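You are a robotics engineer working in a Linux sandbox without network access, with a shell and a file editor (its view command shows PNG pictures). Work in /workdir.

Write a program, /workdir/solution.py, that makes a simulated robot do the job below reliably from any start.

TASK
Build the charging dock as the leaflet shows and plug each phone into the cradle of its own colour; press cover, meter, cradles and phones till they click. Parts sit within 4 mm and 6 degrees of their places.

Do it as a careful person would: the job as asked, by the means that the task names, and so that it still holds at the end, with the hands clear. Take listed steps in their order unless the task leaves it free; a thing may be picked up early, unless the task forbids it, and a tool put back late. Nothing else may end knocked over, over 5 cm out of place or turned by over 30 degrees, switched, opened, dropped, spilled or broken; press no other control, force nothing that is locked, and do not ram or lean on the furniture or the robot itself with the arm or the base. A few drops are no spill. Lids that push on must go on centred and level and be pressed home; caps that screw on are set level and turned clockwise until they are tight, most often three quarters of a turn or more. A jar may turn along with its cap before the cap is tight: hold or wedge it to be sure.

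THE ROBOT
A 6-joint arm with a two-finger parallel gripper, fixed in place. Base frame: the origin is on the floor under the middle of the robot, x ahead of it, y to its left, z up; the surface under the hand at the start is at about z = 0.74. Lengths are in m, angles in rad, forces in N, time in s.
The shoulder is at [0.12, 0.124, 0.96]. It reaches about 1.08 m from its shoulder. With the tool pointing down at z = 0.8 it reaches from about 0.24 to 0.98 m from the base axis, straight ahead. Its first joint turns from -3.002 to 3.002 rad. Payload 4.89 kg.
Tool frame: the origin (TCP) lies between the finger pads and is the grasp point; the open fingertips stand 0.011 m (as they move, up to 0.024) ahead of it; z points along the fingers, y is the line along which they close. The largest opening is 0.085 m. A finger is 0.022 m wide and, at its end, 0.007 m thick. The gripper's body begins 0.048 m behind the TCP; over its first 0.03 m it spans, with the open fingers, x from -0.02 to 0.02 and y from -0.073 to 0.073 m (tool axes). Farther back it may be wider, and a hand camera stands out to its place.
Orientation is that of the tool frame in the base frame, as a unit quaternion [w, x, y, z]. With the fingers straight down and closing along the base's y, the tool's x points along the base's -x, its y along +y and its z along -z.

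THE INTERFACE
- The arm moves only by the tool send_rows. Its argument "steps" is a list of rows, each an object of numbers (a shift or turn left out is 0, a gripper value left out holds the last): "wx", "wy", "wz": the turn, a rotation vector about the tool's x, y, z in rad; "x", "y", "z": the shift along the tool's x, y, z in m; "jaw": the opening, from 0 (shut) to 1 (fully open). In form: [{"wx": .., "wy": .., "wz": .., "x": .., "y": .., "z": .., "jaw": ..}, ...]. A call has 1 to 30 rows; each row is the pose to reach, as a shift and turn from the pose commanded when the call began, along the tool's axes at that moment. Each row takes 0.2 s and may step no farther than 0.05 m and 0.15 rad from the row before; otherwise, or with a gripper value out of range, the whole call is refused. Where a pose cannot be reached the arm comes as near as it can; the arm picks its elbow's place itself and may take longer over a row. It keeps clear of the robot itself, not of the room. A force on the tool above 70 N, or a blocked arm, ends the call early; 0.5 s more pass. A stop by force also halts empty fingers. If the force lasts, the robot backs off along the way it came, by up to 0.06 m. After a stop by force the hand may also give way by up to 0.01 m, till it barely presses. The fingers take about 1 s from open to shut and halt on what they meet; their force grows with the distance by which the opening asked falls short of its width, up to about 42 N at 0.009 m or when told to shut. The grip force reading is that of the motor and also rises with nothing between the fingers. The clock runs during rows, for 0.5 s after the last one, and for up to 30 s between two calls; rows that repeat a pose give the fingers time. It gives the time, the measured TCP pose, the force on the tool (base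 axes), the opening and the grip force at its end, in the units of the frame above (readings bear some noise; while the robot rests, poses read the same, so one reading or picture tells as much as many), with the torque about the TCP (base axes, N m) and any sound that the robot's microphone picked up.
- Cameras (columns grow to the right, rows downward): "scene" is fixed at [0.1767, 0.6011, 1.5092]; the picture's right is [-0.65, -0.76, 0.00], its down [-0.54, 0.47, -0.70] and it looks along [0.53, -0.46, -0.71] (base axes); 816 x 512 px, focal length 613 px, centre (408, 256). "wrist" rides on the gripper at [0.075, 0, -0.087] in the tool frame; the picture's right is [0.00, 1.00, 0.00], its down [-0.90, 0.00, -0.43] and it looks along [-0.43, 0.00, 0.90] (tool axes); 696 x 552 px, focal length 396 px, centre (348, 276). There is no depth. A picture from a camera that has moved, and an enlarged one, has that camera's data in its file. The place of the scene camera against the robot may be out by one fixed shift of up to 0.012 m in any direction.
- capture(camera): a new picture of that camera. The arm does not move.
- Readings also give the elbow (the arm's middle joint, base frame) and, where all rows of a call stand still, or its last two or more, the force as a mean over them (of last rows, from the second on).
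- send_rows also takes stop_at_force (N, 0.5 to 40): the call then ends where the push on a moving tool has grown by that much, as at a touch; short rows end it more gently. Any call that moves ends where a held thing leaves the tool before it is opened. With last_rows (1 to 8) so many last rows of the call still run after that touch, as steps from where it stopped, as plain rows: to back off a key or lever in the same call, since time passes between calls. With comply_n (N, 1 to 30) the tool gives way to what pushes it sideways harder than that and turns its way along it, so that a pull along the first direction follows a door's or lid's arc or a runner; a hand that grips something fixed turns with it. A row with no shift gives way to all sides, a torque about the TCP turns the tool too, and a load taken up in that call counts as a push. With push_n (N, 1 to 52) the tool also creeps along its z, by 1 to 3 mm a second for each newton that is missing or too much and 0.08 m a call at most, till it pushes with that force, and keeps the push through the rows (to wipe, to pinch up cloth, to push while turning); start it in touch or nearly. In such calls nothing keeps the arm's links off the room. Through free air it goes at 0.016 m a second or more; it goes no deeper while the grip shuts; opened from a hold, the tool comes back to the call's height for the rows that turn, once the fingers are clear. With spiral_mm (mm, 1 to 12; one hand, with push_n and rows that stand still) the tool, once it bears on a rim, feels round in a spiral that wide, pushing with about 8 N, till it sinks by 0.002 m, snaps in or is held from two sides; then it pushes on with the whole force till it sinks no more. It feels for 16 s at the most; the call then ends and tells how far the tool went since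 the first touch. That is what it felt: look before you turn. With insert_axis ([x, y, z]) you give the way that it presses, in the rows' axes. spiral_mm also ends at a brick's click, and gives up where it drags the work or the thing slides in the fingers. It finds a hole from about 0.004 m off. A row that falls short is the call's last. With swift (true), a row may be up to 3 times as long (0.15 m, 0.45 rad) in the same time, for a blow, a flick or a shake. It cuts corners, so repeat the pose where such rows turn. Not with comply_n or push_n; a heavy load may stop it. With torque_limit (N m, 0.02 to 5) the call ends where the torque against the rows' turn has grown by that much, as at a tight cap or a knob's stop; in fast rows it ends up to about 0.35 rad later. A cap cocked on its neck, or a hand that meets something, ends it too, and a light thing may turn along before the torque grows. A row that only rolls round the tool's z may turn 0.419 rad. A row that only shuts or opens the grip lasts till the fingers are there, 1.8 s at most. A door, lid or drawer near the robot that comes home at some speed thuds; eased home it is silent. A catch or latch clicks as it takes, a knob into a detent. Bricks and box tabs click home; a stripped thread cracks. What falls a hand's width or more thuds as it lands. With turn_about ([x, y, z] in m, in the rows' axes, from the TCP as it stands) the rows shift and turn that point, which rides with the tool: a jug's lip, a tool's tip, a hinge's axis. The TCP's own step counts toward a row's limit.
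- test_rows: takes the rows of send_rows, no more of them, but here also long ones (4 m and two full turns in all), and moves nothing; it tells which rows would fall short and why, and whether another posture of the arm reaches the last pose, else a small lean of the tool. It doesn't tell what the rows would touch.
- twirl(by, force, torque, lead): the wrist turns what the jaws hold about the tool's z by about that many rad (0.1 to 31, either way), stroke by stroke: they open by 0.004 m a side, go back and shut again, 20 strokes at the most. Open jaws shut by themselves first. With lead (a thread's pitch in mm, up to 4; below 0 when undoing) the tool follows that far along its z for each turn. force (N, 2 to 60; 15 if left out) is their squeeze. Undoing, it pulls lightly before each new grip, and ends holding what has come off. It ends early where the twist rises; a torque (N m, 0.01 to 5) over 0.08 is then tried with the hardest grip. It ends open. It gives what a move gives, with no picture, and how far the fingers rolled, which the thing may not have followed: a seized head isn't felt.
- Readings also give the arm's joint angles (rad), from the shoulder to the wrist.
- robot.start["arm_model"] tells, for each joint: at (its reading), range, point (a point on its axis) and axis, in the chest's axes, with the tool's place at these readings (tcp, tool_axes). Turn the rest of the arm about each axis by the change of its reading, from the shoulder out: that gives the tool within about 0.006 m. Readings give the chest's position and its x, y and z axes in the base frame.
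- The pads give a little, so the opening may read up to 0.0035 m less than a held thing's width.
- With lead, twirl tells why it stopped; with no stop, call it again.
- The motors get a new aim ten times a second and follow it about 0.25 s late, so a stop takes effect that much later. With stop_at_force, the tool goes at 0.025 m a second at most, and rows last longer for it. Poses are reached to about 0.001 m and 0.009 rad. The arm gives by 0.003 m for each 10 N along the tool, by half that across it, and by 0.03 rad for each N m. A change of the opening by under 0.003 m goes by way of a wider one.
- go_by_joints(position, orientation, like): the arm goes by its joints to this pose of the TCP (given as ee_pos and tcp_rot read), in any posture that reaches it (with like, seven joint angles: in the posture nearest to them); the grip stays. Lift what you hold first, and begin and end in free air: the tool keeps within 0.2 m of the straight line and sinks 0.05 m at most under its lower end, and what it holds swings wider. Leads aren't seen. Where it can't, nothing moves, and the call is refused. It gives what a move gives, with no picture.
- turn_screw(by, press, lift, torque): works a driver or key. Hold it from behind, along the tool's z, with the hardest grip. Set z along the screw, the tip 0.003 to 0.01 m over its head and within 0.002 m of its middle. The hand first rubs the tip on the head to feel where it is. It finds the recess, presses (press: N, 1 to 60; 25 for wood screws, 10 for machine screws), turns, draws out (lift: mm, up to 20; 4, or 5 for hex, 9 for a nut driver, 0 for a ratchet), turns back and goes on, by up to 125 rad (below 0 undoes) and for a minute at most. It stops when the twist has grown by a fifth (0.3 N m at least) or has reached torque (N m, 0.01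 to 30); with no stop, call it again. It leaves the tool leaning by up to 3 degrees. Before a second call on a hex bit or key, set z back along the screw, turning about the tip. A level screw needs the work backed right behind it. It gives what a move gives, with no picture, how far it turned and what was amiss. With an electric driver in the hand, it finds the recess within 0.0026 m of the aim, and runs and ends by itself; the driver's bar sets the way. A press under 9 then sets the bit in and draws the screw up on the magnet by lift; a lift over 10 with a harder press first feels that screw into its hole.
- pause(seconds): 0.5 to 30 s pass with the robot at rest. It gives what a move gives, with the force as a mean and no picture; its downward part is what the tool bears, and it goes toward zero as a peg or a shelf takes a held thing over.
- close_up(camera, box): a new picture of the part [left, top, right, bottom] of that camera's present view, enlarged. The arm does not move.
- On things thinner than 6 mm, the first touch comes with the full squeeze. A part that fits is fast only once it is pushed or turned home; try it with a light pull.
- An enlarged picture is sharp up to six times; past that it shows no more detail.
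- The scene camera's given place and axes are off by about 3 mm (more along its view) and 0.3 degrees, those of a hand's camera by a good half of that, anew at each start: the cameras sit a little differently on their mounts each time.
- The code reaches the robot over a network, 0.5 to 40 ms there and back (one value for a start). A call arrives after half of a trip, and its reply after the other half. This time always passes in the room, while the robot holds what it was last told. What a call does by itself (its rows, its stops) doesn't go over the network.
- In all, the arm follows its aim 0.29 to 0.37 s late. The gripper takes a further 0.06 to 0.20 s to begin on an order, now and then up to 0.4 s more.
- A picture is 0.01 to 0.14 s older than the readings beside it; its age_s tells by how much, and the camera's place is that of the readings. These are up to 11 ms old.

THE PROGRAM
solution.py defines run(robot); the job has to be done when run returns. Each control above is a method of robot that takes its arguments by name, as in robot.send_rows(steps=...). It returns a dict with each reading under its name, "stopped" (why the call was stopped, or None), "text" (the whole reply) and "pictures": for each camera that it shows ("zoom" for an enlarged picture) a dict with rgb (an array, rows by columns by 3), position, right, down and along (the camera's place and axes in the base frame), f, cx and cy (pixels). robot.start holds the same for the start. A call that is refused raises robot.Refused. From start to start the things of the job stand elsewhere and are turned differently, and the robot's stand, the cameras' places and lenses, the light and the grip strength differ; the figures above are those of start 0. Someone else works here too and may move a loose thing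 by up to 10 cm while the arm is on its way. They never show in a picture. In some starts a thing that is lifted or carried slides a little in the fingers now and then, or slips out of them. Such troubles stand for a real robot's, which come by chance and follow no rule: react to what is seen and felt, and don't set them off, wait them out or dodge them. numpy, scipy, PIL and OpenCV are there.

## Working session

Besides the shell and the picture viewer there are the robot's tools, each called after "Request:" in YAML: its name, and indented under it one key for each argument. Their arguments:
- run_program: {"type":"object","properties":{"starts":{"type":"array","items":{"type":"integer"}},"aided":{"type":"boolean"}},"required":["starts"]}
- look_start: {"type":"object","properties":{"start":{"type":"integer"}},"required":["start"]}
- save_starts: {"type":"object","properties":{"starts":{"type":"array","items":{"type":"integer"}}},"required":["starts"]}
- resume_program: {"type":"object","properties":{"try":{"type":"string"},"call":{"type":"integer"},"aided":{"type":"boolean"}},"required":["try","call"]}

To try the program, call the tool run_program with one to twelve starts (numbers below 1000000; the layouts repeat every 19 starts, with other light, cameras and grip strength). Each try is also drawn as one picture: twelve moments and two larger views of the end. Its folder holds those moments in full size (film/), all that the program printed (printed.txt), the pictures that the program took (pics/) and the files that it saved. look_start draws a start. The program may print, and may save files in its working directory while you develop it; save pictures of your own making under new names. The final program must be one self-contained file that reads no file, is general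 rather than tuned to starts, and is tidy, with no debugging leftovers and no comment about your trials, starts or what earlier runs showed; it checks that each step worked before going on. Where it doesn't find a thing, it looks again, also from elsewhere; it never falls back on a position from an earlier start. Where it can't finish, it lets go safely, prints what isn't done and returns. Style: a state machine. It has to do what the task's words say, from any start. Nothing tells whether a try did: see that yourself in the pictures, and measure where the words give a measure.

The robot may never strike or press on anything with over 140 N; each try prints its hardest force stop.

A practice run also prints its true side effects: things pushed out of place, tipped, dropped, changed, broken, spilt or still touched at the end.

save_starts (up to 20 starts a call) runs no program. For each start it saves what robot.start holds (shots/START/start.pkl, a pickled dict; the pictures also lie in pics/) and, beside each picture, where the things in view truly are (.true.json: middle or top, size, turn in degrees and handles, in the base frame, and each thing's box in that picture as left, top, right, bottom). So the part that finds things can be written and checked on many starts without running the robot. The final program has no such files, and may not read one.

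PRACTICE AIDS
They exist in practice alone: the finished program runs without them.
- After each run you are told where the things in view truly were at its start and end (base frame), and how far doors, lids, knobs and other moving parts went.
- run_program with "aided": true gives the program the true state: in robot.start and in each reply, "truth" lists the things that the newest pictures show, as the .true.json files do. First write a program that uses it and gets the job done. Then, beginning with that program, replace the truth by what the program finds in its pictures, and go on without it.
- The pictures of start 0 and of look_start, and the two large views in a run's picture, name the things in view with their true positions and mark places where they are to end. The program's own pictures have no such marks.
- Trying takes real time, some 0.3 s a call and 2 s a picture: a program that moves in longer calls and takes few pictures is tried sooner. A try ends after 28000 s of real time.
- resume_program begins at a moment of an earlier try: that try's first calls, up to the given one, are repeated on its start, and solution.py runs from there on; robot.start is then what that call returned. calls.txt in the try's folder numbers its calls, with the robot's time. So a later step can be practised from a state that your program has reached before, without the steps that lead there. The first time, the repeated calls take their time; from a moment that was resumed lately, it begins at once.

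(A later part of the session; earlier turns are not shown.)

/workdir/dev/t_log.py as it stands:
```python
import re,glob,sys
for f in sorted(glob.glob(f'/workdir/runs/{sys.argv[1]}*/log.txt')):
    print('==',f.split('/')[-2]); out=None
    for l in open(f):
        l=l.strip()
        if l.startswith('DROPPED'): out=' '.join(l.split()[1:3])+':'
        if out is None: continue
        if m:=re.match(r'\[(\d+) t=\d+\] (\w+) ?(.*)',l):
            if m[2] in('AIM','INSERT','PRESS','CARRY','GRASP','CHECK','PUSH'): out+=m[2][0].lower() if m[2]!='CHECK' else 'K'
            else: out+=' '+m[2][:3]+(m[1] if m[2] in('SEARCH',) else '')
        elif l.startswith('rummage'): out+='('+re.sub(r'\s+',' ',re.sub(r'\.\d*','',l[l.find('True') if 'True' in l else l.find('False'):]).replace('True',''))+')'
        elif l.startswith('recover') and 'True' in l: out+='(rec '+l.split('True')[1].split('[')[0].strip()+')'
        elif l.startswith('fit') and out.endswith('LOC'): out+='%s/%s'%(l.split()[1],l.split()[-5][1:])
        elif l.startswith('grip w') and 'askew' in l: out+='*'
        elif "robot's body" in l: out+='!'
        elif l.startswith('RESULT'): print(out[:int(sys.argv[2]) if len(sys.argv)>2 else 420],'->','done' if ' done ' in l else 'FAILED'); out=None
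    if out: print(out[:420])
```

```bash
cd /workdir/dev; python t_log.py 038 380
```

```text
== 038_start19
divider 1: SEA207( [510 157 742] [-100 -1 2]) LOCm053/.80*g PAR LOCm055/.63gc SEA238( [484 28 742] [-100 0 0]) LOCm057/.59gc ALIaipK -> done
divider 2: SEA283( [536 256 788 ] [ -0 0 100 ]) LOCm065/.60gc ALIaipK -> done
divider 3: SEA327( [583 -47 743] [100 -2 -0]) LOCm073/.71g LOCm075/.71g SUR LOCm077/.79*g PAR LOCm079/.77gc ALIaipK -> done
divider 4: SEA409( [625 246 795] [ -1 -20 97]) LOCm087/.60gc ALIaipK -> done
divider 5: SEA451( [667 245 796] [ -1 -21 97]) LOCm095/.59gc ALIaipK -> done
divider 6: SEA494( [736 128 743] [100 0 0]) LOCm103/.77*g PAR LOCm105/.63g SUR LOCm107/.47g LOCm109/.58g LOCm111/.50g -> FAILED
== 038_start21
divider 1: SEA199( [529 160 798] [ 0 100 -0]) LOCm052/.88 LOCm054/.74gc ALIaiaiaiaia ALIaiaiaiaiaia ALIaiaiaipK -> done
divider 2: SEA289( [538 101 743] [-100 -0 0]) LOCm068/.69*g PAR LOCm070/.46g SUR LOCm072/.59g LOCm074/.49g LOCm076/.66g -> FAILED
divider 3: SEA364( [516 95 744] [-100 -0 0]) LOCm079/.67*g PAR LOCm081/.52gc ALIaipK -> done
divider 4: SEA422( [400 194 794] [ 0 21 97]) LOCm089/.59gc ALIaiaipK -> done
divider 5: SEA470( [362 -11 748] [ 98 -8 -13]) LOCm097/.39* LOCm099/.49*g!! LOCm101/.38* SEA492( [354 -13 742] [100 -0 -0 ]) LOCm103/.61g SUR LOCm105/.62g LOCm107/.65g LOCm109/.63g -> FAILED
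divider 6: SEA555( [405 83 741] [100 0 0]) LOCm112/.70*g PAR LOCm114/.64g SUR LOCm116/.16 SEA598( [749 -41 743] [100 -0 -0]) LOCm118/.63g LOCm120/.18 SEA619( [764 -27 744] [100 0 -0]) LOCm122/.49g LOCm124/.14 SEA640( [787 -38 743] [100 0 1]) LOCm126/.62gc ALIaipK -> done
== 038_start24
divider 1: SEA196( [ 528 -190 744] [100 -0 -0 ]) LOCm052/.62gc ALIaipK -> done
divider 2: SEA241( [588 64 789] [ 8 0 99]) LOCm060/.70gc ALIaipK -> done
divider 3: SEA285( [694 -70 744] [-100 -1 0]) LOCm068/.61*g PAR LOCm070/.52gc ALIaipK -> done
divider 4: SEA341( [692 -18 777 ] [ -0 100 0]) LOCm078/.97gc ALIaiaiaiaipK -> done
divider 5: SEA400(rec divider rack) LOCm086/.53g LOCm087/.50g SUR LOCm088/.45g LOCm089/.50g LOCm090/.43g -> FAILED
divider 6: SEA458( [772 -34 744] [100 -0 1 ]) LOCm092/.77*g PAR LOCm094/.09* SEA479( [870 -10 750] [99 7 11]) LOC* SEA491( [870 -7 743] [100 0 0 ]) LOC* SEA503( [870 -27 744] [100 -0 -0]) LOC* -> FAILED
== 038_start28
divider 1: SEA199( [485 341 784] [ 99 -9 -10]) LOCm053/.81*g PAR LOCm055/.46gc ALIaipK -> done
divider 2: SEA251( [541 26 755] [95 -0 31 ]) LOCm063/.70*g PAR LOCm065/.48gc ALIaipK -> done
divider 3: SEA303( [437 7 742] [100 -0 -2]) LOCm073/.78*g PAR LOCm075/.47gc ALIaipK -> done
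divider 4: SEA357( [450 71 743] [100 1 -1]) LOCm083/.83*g PAR LOCm085/.58gc ALIaipK -> done
divider 5: SEA413!!!!!!!!!( [352 183 741] [100 0 0]) LOCm093/.73*g PAR LOCm095/.57gc SEA460( [706 23 743] [100 -0 0]) LOCm097/.85*g PAR LOCm099/.99gc ALIaipK LOCm106/.52gc ALIaipK -> done
divider 6: SEA537!!!!!!!!!!!!!!!(False) SUR LOCm114/.02 SEA589( [342 78 741] [-100 0 -0 ]) LOCm115/.84g!! LOCm117/.75g!! -> FAILED
== 038_start30
divider 1: SEA248( [665 294 758] [ 93 -34 0]) LOCm066/.66*g PAR LOCm068/.67*g PAR LOCm070/.71*g PAR LOCm072/.46gc ALIaipK -> done
divider 2: SEA320( [616 -27 745] [-100 -1 1]) LOCm080/.71gc ALIaipK -> done
divider 3: SEA362( [414 186 780] [ -0 0 -100 ]) LOC SEA374( [414 187 781] [ -0 -0 100 ]) LOCm088/.65 LOC SEA388( [414 186 781] [ -0 0 -100 ]) LOC SEA400( [414 187 781 ] [ -0 0 -100 ]) LOC -> FAILED
divider 4: SEA419( [559 121 797] [-0 20 97]) LOCm091/.63gc ALIaipK -> done
divider 5: SEA462( [543 -14 745] [100 0 -1]) LOCm099/.72*g PAR LOCm101/.44gc ALIaipK -> done
divider 6: SEA517( [530 -25 744] [100 1 -1]) LOCm109/.62gc ALIaipK -> done
== 038_start36
divider 1: SEA382( [536 -35 767] [-100 0 -2]) LOCm077/.76*g PAR LOCm079/.51gc ALIaipK -> done
divider 2: SEA435(False) SUR LOCm087/.03 SEA459( [ 541 -115 779 ] [ -1 -0 100 ]) LOCm088/.71 SEA473( [ 586 -132 793] [-20 97 -3]) LOC SEA485(False) -> FAILED
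divider 3: SEA504( [465 200 775 ] [ -1 100 0]) LOCm091/.93gc ALIaiaiaiaia ALIaiaiaiaiaia ALIaiaiaiaiaiaiaia ALI PAR LOCm105/.23 SEA610( [552 320 745] [100 0 0]) LOCm107/.81*g PAR LOCm109/.46gc ALI SEA642 SURc ALIaipK -> done
divider 4: SEA703( [498 61 794] [-3 20 97]) LOCm118/.67gc ALI SEA724 SURc ALIaiaipK -> done
divider 5: SEA789( [551 -42 757] [-95 -30 3]) LOCm127/.76g LOCm129/.23 LOCm131/.35* LOCm133/.42* LOCm135/.58* LOCm137/.61* LOCm139/.69*g SUR LOCm141/.38*g PAR LOCm143/.02 SEA873(False) -> FAILED
divider 6: SEA893( [599 -41 749 ] [-100 1 0]) LOCm146/.96gc ALIaipK -> done
```

```bash
cd /workdir; ls; ls runs | tail -8; wc -l dev/src/*.py; awk '/DROPPED divider 6/{f=1} f' runs/038_start19/log.txt | cut -c1-220 | head -80
```

```text
__pycache__
dev
pics
runs
shots
solution.py
start0
037_start31
037_start34
038_start19
038_start21
038_start24
038_start28
038_start30
038_start36
  113 dev/src/10_geometry.py
  285 dev/src/20_shapes.py
  308 dev/src/30_vision.py
  169 dev/src/40_arm.py
  421 dev/src/50_bench.py
  430 dev/src/60_job.py
 1726 total
  DROPPED divider 6 6 8 [685.1 127.1 895.2]
[494 t=874] SEARCH 
  recover divider 6 False divider rack 
  recover divider 6 False divider rack 
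  recover divider 6 False divider rack 
  recover divider 6 False divider rack 
  recover divider 6 False divider rack 
  rummage divider 6 6 True [736.8 128.3 743.9] [100. 0.7 0.3]
  cpu 23
[506 t=900] LOCATE divider 6
  fit m103 d= divider 6 [ 0.3 0. -0.1 -1.2 0.9 0.2] merit 0.77 sup 0.78 seen 0.61
  fit m104 d= divider 6 [ 0.3 0.1 0.1 -1.2 -0.3 0.7] merit 0.66 sup 0.66 seen 0.58
  grip w 70 yaw 75 roll 0.00 pitch -0.00 at [747.5 166.8 743.4] up [100. -0. 0.1] askew
[508 t=918] GRASP 
  grip 70.2 F 20.7 [-2.3 -0.3 11.7]
[512 t=924] PARK 
  at [537.9 45.3 810.6] [ 0.7 -0.5 0. ]
  at [537.6 44.6 756.5] [0.3 0.7 2.7]
  at [537.8 44.6 755.5] [-0.1 -0.1 0.7]
  at [537.6 44.5 806.9] [-1. 0.6 0.6]
[516 t=933] LOCATE divider 6
  fit m105 d= divider 6 [-1.7 -0.5 -0.5 3.8 -3. 4.4] merit 0.63 sup 0.95 seen 0.64
  fit m106 d= divider 6 [-1.6 0.2 1. 4.1 0.1 -4. ] merit 0.47 sup 0.73 seen 0.61
  grip w 70 yaw -60 roll -0.00 pitch -0.65 at [518.9 77.9 741.4] up [100. -0.4 -0.3] 
[519 t=942] GRASP 
  grip 42.0 F 14.9 [-3.8 3.8 20.5]
  asked 83.0
  grip 83.6 F 0.0 [-0.1 0.1 0.2]
[524 t=951] SURVEY 
[534 t=965] LOCATE divider 6
  fit m107 d= divider 6 [-1.8 -0.7 -2.2 1. -5.6 2. ] merit 0.47 sup 0.82 seen 0.64
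  fit m108 d= divider 6 [-1.4 0.7 2.3 1.1 6.8 0.1] merit 0.39 sup 0.69 seen 0.61
  grip w 70 yaw -60 roll -0.00 pitch -0.66 at [518.9 78.1 741.3] up [100. -0.2 -0.6] 
[536 t=978] GRASP 
  >> 539 ['stops so far: 1, the hardest at 70 N', 'stopped in row 1: the force on the tool passed its limit at 70 N (the readings are from after the stop); the commanded pose is now the measured one', 'STOPPED stopped in
  grip 0.0 F 13.6 [-4.2 3.5 22.8]
  >> 540 ['stops so far: 1, the hardest at 70 N']
  asked 83.0
  grip 82.7 F 0.0 [-0.2 0. 0.3]
  >> 541 ['stops so far: 1, the hardest at 70 N']
[541 t=987] LOCATE divider 6
  >> 542 ['stops so far: 1, the hardest at 70 N']
  fit m109 d= divider 6 [-1.4 -0.3 0.1 -0.5 -0.7 3.3] merit 0.58 sup 0.92 seen 0.64
  fit m110 d= divider 6 [-1.3 0.3 -0. 0.6 1.3 -2.3] merit 0.48 sup 0.76 seen 0.61
  grip w 70 yaw -60 roll -0.00 pitch -0.65 at [518.6 78. 741.8] up [100. -0.3 -0.1] 
[543 t=989] GRASP 
  >> 544 ['stops so far: 1, the hardest at 70 N']
  >> 545 ['stops so far: 1, the hardest at 70 N']
  >> 546 ['stops so far: 2, the hardest at 70 N', 'stopped in row 1: the force on the tool passed its limit at 70 N (the readings are from after the stop); the commanded pose is now the measured one', 'STOPPED stopped in
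  grip 0.0 F 17.0 [-5. 4.5 22.7]
  >> 547 ['stops so far: 2, the hardest at 70 N']
  asked 83.0
  grip 83.0 F 0.1 [-0.3 0. 0.7]
  >> 548 ['stops so far: 2, the hardest at 70 N']
[548 t=998] LOCATE divider 6
  >> 549 ['stops so far: 2, the hardest at 70 N']
  fit m111 d= divider 6 [-1.3 0. 0. -0.2 -5.1 2.8] merit 0.50 sup 0.76 seen 0.64
  fit m112 d= divider 6 [-1.1 0.1 0.7 0.3 1.1 1.7] merit 0.42 sup 0.72 seen 0.61
  grip w 70 yaw -60 roll -0.00 pitch -0.66 at [518.6 78. 741.8] up [100. -0.3 -0.5] 
[550 t=1000] GRASP 
  >> 551 ['stops so far: 2, the hardest at 70 N']
  >> 552 ['stops so far: 2, the hardest at 70 N', "stopped in row 1: the force on the tool changed by as much as was asked; the commanded pose now lies on the row's line, as far along as the tool got", "STOPPED stopped i
  >> 553 ['stops so far: 2, the hardest at 70 N']
  >> 554 ['stops so far: 2, the hardest at 70 N']
  grip 0.0 F 14.8 [-2.5 2.5 14.3]
  >> 555 ['stops so far: 2, the hardest at 70 N']
  asked 83.0
  grip 83.1 F 0.0 [0. 0.1 0.1]
  >> 556 ['stops so far: 2, the hardest at 70 N']
  RESULT divider 6 FAILED {'LOCATE': 6, 'SEARCH': 1, 'PARK': 1}
[556 t=1011] FINISH 
  >> 557 ['stops so far: 2, the hardest at 70 N']
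```

```bash
cd /workdir/dev; cat src/60_job.py
```

```text
# ---------------------------------------------------------------- the job

class State(Enum):
    SURVEY = auto()
    CALIBRATE = auto()
    CHOOSE = auto()
    LOCATE = auto()
    SEARCH = auto()
    GRASP = auto()
    PARK = auto()
    CARRY = auto()
    ALIGN = auto()
    AIM = auto()
    INSERT = auto()
    PRESS = auto()
    RELEASE = auto()
    CHECK = auto()
    PUSH = auto()
    FINISH = auto()
    DONE = auto()


# Where the camera looks (x, y) and from how far, with the hand's yaw and pitch; one list for each round.
SURVEY_ROUNDS = (
    [((x, y), 0.555, 0, 0.28) for x, y in ((0.5, -0.45), (0.58, -0.22), (0.58, 0.01), (0.58, 0.24), (0.51, 0.46))],
    [((0.85 * math.cos(b), 0.85 * math.sin(b)), 0.5, b, 0.1) for b in (1.0, 0.6, 0.2, -0.2, -0.6, -1.0)],
    [((0.7 * math.cos(b), 0.7 * math.sin(b)), 0.45, b + 1.4, 0.2) for b in (-0.8, -0.4, 0, 0.4, 0.8)])

# From where a missing thing is looked for: the side and the hand's pitch.  The flat views are for one that fell.
SEARCH_SIDES = ((0, 0.2), (1.0, 0.2), (-1.0, 0.2), (-1.5, -0.2), (0, -0.2), (1.5, -0.2))

# How often a state may be entered for one part.
PATIENCE = {State.SURVEY: 3, State.LOCATE: 15, State.SEARCH: 8, State.PARK: 7, State.CARRY: 10, State.ALIGN: 15}

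# Where a part's foot is dipped toward its seat, in steps of its play; it is measured anew before each round.
DIPS = ([(0, 0), (0, 0), (1, 0), (-1, 0)],
        [(0, 0), (0, 1), (0, -1), (2, 0), (-2, 0)],
        [(0, 0), (1, 1), (-1, -1), (1, -1), (-1, 1), (0, 2), (0, -2)])
GAP = 3 * MM


class Job:
    """The state machine.  Each state is a method that returns the next state."""

    def __init__(self, robot):
        self.arm = Arm(robot)
        self.bench = Bench(self.arm.kinematics)
        self.doubts, self.views, self.rounds, self.dips = [], [], [], []
        self.visits = Counter()
        self.part = self.grip = self.sought = self.last_seen = None
        self.flip = np.eye(4)
        self.trim = np.zeros(2)
        self.weight = self.empty_grasps = 0
        self.holding = self.calibrated = self.felt_home = False

    def run(self):
        state = State.SURVEY
        while state is not State.DONE:
            self.visits[state] += 1
            if self.visits[state] > PATIENCE.get(state, math.inf):
                state = State.FINISH
            state = getattr(self, state.name.lower())()

    @property
    def done(self):
        return self.bench.contents(self.bench.dock)

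    # moving and looking

    def shape(self, opening):
        if self.holding:
            return self.bench.with_load(self.part, self.grip), self.bench.boxes(self.part)
        return hand_points(round(opening, 3)), self.bench.boxes()

    def go(self, goal, opening=None):
        """Moves to a pose around all that is known; True if the hand got there."""
        corners = self.bench.route(self.arm.aim, goal, *self.shape(max(opening or 0, self.arm.opening)))
        return corners is not None and self.arm.travel(corners, opening)

    def rise(self, height, **options):
        return self.arm.move(shifted(self.arm.aim, UP * height), **options)

    def picture(self, points=None):
        view = self.arm.look(None if points is None else self.arm.window(points))
        if self.holding:
            view.blinds.append(self.part.kind.box(self.held(), 3 * MM))
        return view

    def views_of(self, spot, distance, yaw, pitch, points=None):
        """A picture of a spot on the table, from as near to the wanted side as the arm gets (none or one)."""
        for flatter, farther in itertools.product((0, 0.15, 0.3, 0.45, 0.6), (1, 1.2, 1.4)):
            tool = hand_pose((0, 0, 0), yaw, pitch - flatter)
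            gaze = apply(tool @ MOUNT, np.array([0, -0.12, 1]) * distance * farther)
            tool = shifted(tool, (*spot[:2], self.bench.table) - gaze)
            free = self.bench.clearance([tool], *self.shape(FULL_OPENING), 0.03) >= 0.03
            if free and self.arm.kinematics.reaches(tool) and self.go(tool, None if self.holding else FULL_OPENING):
                return [self.picture(points)]
        return []

    def confirm_dock(self, view):
        """Corrects the dock's place from a close picture; False if it isn't there."""
        dock = self.bench.dock
        fit = self.bench.measure(dock, [view], [dock.frame], DOCK_SLACK)
        if fit.merit > 0.45:
            dock.put(fit.frame)
        return fit.merit > 0.25 and fit.support > 0.5

    def look_for(self, thing, last_seen=None):
        self.sought, self.last_seen = thing, thing.frame if last_seen is None else last_seen
        self.empty_grasps = 0
        return State.SEARCH

    # the part in the hand

    def held(self):
        return self.arm.tool @ self.grip.hold

    def tool_over(self, height):
        """The tool's pose that has the held part so high above its place."""
        return self.grip.tool_for(self.bench.place_of(self.part) @ pose((*self.trim, height)) @ self.flip)

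    def foot(self):
        """Where the held part's foot is, counted from its seat."""
        foot = pose((0, 0, -self.part.kind.height))
        return (inverse(self.bench.place_of(self.part) @ foot) @ self.held() @ foot)[:3, 3]

    def still_holding(self):
        self.holding = abs(self.arm.opening - self.grip.width - MM) < 5 * MM
        return self.holding

    def lost(self):
        """The part has left the fingers.  If it had only been lifted, it is likely back where it stood."""
        self.part.fallen = True
        if math.dist(self.held()[:2, 3], self.part.frame[:2, 3]) < 0.02:
            return State.LOCATE
        return self.look_for(self.part, self.held())

    def lower(self, heights):
        """Steps the part down, yielding to the walls of its seat; gives the next state once it clicks or bears."""
        arm, kind = self.arm, self.part.kind
        lever = np.linalg.norm(apply(self.grip.hold, (0, 0, -kind.height)))
        give = 0.7 * (0.15 * MM + 0.03 * lever ** 2)
        for height in heights:
            arm.move(self.tool_over(height), rest=2)
            push, left = arm.force[2] - self.weight, self.foot()[2]
            if arm.sounds["snap"]:
                return State.RELEASE
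            if not self.still_holding():
                return self.lost()
            if push > 5 and left > kind.sink / 2 + 1.5 * MM:
                return State.AIM
            if push > (18 if kind.clicks or left > 2 * MM else 5):
                self.felt_home = left < 2 * MM
                return State.RELEASE if self.felt_home or kind is DIVIDER else State.ALIGN
            side = (arm.force @ self.bench.dock.frame[:3, :3])[:2]
            self.trim = self.trim + give * (side - np.clip(side, -0.5, 0.5))
        return None

    def let_go(self, margin):
        self.arm.set_opening(min(FULL_OPENING, self.grip.width + margin))
        self.holding = False
        self.rise(HOVER, stride=0.02)

    def set_down(self):
        """Stands the held part on a free spot, feeling for it; True if it is out of the hand."""
        for spot in self.bench.free_spots(self.part, self.grip):
            tool = self.grip.tool_for(spot)
            above = shifted(tool, UP * HOVER)
            if self.arm.kinematics.reaches(above) and self.go(above):
                self.arm.move(shifted(tool, -UP * 3 * MM), stop_at_force=4)
                if self.arm.tool[2, 3] - tool[2, 3] < SKIM + 2 * MM:
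                    self.let_go(0.013)
                    self.part.put(spot, self.part.holder if self.part.holder is not self.bench.dock else None)
                    return True
                self.arm.move(above)
            if not self.still_holding():
                return True
        return False

    def clicks_missing(self):
        """How many latches are still open, going by the sounds since the last part was done."""
        return self.part.kind.clicks + self.arm.sounds["pop"] - self.arm.sounds["snap"]

    def poke(self, part, force):
        """Presses on a part with the shut fingertips, till it clicks or bears that force."""
        arm = self.arm
        for tool in self.bench.pokes(part):
            ready, near = (tool @ pose((0, 0, -back)) for back in (0.06, 0.005))
            if self.go(ready, 0):
                snaps = arm.sounds["snap"]
                if arm.move(near, stop_at_force=5):
                    for depth in np.arange(-2, 14) * MM:
                        arm.move(tool @ pose((0, 0, depth)))
                        push = np.linalg.norm(arm.force)
                        if arm.sounds["snap"] > snaps or push > force or depth > 5 * MM and push < 2:
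                            break
                arm.move(ready, stride=0.02)
                return

    # the states

    def survey(self):
        """Looks over the whole table, and from other sides while something is missing."""
        self.views = []
        for stations in SURVEY_ROUNDS:
            self.views += [view for station in stations for view in self.views_of(*station)]
            if not self.views:
                continue
            if self.arm.white is None:
                self.arm.white = white_of(self.views)
            for view in self.views:
                view.white = self.arm.white
            self.bench.take_stock(self.views)
            if all(thing.known for thing in self.bench.things):
                break
        if not self.bench.dock.known:
            return State.SURVEY
        return State.CHOOSE if self.calibrated else State.CALIBRATE

    def calibrate(self):
        """Finds how the camera sits on the hand, from views of the dock from all sides."""
        dock = self.bench.dock
        corners = DOCK.box(dock.frame, 0.01).surface(1)
        views = [view for yaw, pitch in ((2.3, 0), (1.4, 0.1), (0.5, 0.35), (-0.4, -0.1), (-1.6, 0.2))
                 for view in self.views_of(dock.frame[:3, 3], 0.31, yaw, pitch, corners)]
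        fit = self.bench.fit_mount(views)
        if fit.support < 0.8:
            return State.SURVEY
        self.arm.mount = self.arm.mount @ fit.mount
        for view in self.views:
            view.camera = view.camera @ fit.mount
        self.bench.table = fit.frame[2, 3] - DOCK.height
        self.bench.take_stock(self.views)
        dock.put(fit.frame)
        self.calibrated = True
        return State.CHOOSE

    def choose(self):
        """Takes the leaflet's next part."""
        if self.holding:
            return State.CARRY
        part = next((part for part in self.bench.parts if part not in self.done), None)
        if part is not self.part:
            if self.part and self.clicks_missing() > 0:
                self.doubts.append(f"a click was missing when the {self.part.name} went in")
            self.part, self.visits, self.arm.sounds = part, Counter(), Counter()
        if part is None:
            return State.FINISH
        return State.LOCATE if part.known else State.SURVEY

    def locate(self):
        """Goes over the part and measures it from close by."""
        part, bench = self.part, self.bench
        choice = bench.choose_grip(part)
        if choice is None:
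            return self.look_for(part)
        self.grip, self.flip = choice
        if not self.go(shifted(self.grip.tool_for(part.frame), UP * HOVER), self.grip.opening):
            return self.look_for(part)
        views, expected = [self.picture()], part.frame
        guesses = [expected, expected @ HALF_TURN] if part.kind is PHONE and part.holder else [expected]
        fit = bench.measure_at_rest(part, views, guesses, part.holder)
        if not fit.convincing and not (self.sought is part and fit.support > 0.45):
            return self.look_for(part)
        part.put(fit.frame, part.holder)
        change = twist(inverse(expected) @ fit.frame)
        return State.GRASP if np.linalg.norm(change * (1, 1, 1, 0.05, 0.05, 0.05)) < 8 * MM else State.LOCATE

    def search(self):
        """Looks from several sides around the place where a thing was last seen, and then everywhere."""
        thing, bench, spot = self.sought, self.bench, self.last_seen[:3, 3]
        seek, views = bench.update if thing is bench.dock else partial(bench.recover, spot=spot), []
        for side, pitch in SEARCH_SIDES if thing.fallen else SEARCH_SIDES[:3]:
            views += self.views_of(spot, 0.42, math.atan2(spot[1], spot[0]) + side, pitch)
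            if len(views) > bool(thing.holder) and seek(thing, views):
                return State.CHECK if thing.holder is bench.dock else State.CHOOSE
        if thing.fallen and views and bench.rummage(thing, views, spot):
            return State.CHOOSE
        if thing is self.part and not (thing.fallen or thing.holder):
            thing.fallen = True
            return State.SEARCH
        if not thing.holder:
            thing.put(None)
        return State.SURVEY

    def grasp(self):
        """Lowers the fingers around the part, deeper if they have shut over it before, shuts them and lifts it.

        Beside a lying plate they feel for the table, and rise by as much as they will swing down in shutting.
        """
        arm, part = self.arm, self.part
        tool, flat = self.grip.tool_for(part.frame), part.upper_face.flat
        arm.move(shifted(tool, UP * (self.grip.depth + 6 * MM)))
        deeper = SKIM if flat else 2 * MM * min(self.empty_grasps, 3)
        around = arm.move(shifted(tool, -UP * deeper), stop_at_force=7)
        if flat and not around and arm.tool[2, 3] < tool[2, 3] + MM:
            swing = (fingertip(arm.opening) - fingertip(self.grip.width)) * tool[2, 2]
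            around = arm.move(shifted(arm.tool, UP * (swing - MM)))
        if around:
            arm.set_opening(0)
        self.empty_grasps = self.empty_grasps + 1 if arm.opening < 2 * MM else 0
        if not self.still_holding():
            arm.set_opening(self.grip.opening)
            arm.move(shifted(tool, UP * HOVER))
            return State.LOCATE if self.visits[State.GRASP] % 3 else State.SURVEY
        self.grip.hold = inverse(arm.tool) @ part.frame
        self.trim, self.rounds, self.visits[State.PUSH] = np.zeros(2), list(DIPS), 0
        self.sought, self.felt_home = None, False
        self.rise(HOVER, stride=0.015)
        if not self.still_holding():
            return self.lost()
        return State.PARK if self.grip.askew else State.CARRY

    def park(self):
        """Sets the part down to grip it afresh."""
        return State.LOCATE if self.set_down() else State.CARRY

    def carry(self):
        """Brings the part over its place."""
        arrived = self.go(self.tool_over(self.part.kind.sink + self.part.kind.hover))
        if not self.still_holding():
            return self.lost()
        return State.ALIGN if arrived else State.PARK

    def align(self):
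        """Measures where the dock stands now and how the part sits in the fingers."""
        arm, part = self.arm, self.part
        arm.move(self.tool_over(part.kind.sink + part.kind.hover), stride=0.015)
        if not self.confirm_dock(self.picture()) and self.sought is not self.bench.dock:
            return self.look_for(self.bench.dock)
        window = arm.window(part.kind.box(self.held(), 0.012).surface(1))
        upper = arm.look(window)
        arm.move(self.tool_over(part.kind.sink + part.kind.hover - 20 * MM))
        if not self.still_holding():
            return self.lost()
        view = arm.look(window)
        view.layers.append(upper.rgb)
        fit = self.bench.measure_held(part, self.grip, arm.tool, view)
        slip = twist(inverse(self.held()) @ fit.frame) * (fit.support > 0.4)
        self.grip.hold = self.grip.hold @ pose(slip[:3], slip[3:])
        if -slip[2] > 0.55 * part.kind.grip_depth or np.linalg.norm(slip[3:]) > 0.2 or not self.rounds:
            part.fallen = True
            return State.PARK
        self.dips = list(self.rounds.pop(0))
        return State.AIM

    def aim(self):
        """Lines the part's foot up just above its seat."""
        arm, kind = self.arm, self.part.kind
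        if not self.dips:
            return State.ALIGN
        wanted = self.trim = kind.play * np.array(self.dips.pop(0))
        for _ in range(3):
            arm.move(self.tool_over(kind.sink + GAP), stride=0.02, rest=2)
            if arm.force[2] > 4:
                return State.ALIGN
            miss = self.foot()[:2] - wanted
            self.trim = self.trim - 0.7 * miss
            if np.linalg.norm(miss) < MM:
                break
        self.weight = arm.force[2]
        return State.INSERT if self.still_holding() else self.lost()

    def insert(self):
        """Feels the part into its seat, till just short of the floor.

        A latch jerks its part straight; against the grip that can unlatch the part underneath, so there it is let go.
        """
        kind = self.part.kind
        gripped = self.grip.depth < kind.proud and (self.visits[State.RELEASE] or not self.part.base.kind.clicks)
        heights = np.arange(kind.sink - 3.5 * MM, 2 * MM, -4 * MM)
        return self.lower(heights) or (State.PRESS if gripped else State.RELEASE)

    def press(self):
        """Presses the part home in the grip."""
        return self.lower(np.arange(1, -20, -1.5) * MM) or State.ALIGN

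    def release(self):
        self.let_go(0.007 if self.part.kind is CRADLE else 0.013)
        return State.CHECK

    def check(self):
        """Looks whether the part sits in its place, and goes on once it was felt home and every latch has clicked."""
        part, bench = self.part, self.bench
        part.put(bench.place_of(part) @ self.flip)
        if not np.allclose(self.arm.aim, self.tool_over(HOVER), atol=0.015):
            self.go(self.tool_over(HOVER), self.grip.opening)
        view = self.picture()
        self.confirm_dock(view)
        place = bench.place_of(part) @ self.flip
        fit = bench.measure(part, [view], [stance @ self.flip for stance in bench.stances(part)], SLOT_SLACK)
        if fit.support < 0.4 and self.sought is not part:
            return self.look_for(part)
        loose = not (self.arm.sounds["snap"] if part.kind.clicks else self.felt_home)
        miss = math.dist(fit.frame[:3, 3], place[:3, 3])
        exact = fit.merit > 0.8 and part.kind.height < 0.05 and miss < 1.5 * MM
        part.put(fit.frame if exact or loose and self.visits[State.PUSH] != 2 else place, bench.dock)
        if self.clicks_missing() > 0 and self.visits[State.PUSH] < 3:
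            return State.PUSH
        if loose and (miss > 4 * MM or self.visits[State.RELEASE] < 2):
            part.put(fit.frame, None if part.base is bench.dock else part.base)
            return State.LOCATE
        return State.CHOOSE

    def push(self):
        """Presses home with the fingertips the part, if it has not clicked, and whatever has come loose."""
        part, sounds = self.part, self.arm.sounds
        if part.kind.clicks and not sounds["snap"]:
            self.poke(part, 22)
        for suspect in dict.fromkeys([part.base, *self.done[::-1]]):
            if suspect.kind.clicks and sounds["pop"] and self.clicks_missing() > 0:
                self.poke(suspect, 10)
        return State.CHECK

    def finish(self):
        """Empties the hand, takes it clear and tells what is left."""
        if self.holding:
            self.set_down()
        self.rise(0.08)
        left = [part.name for part in self.bench.parts if part not in self.done]
        print("Not done: " + ", ".join(left) if left else "The dock is built and the phones are plugged in.")
        for doubt in self.doubts:
            print("Unsure: " + doubt)
        return State.DONE


def run(robot):
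    Job(robot).run()
```

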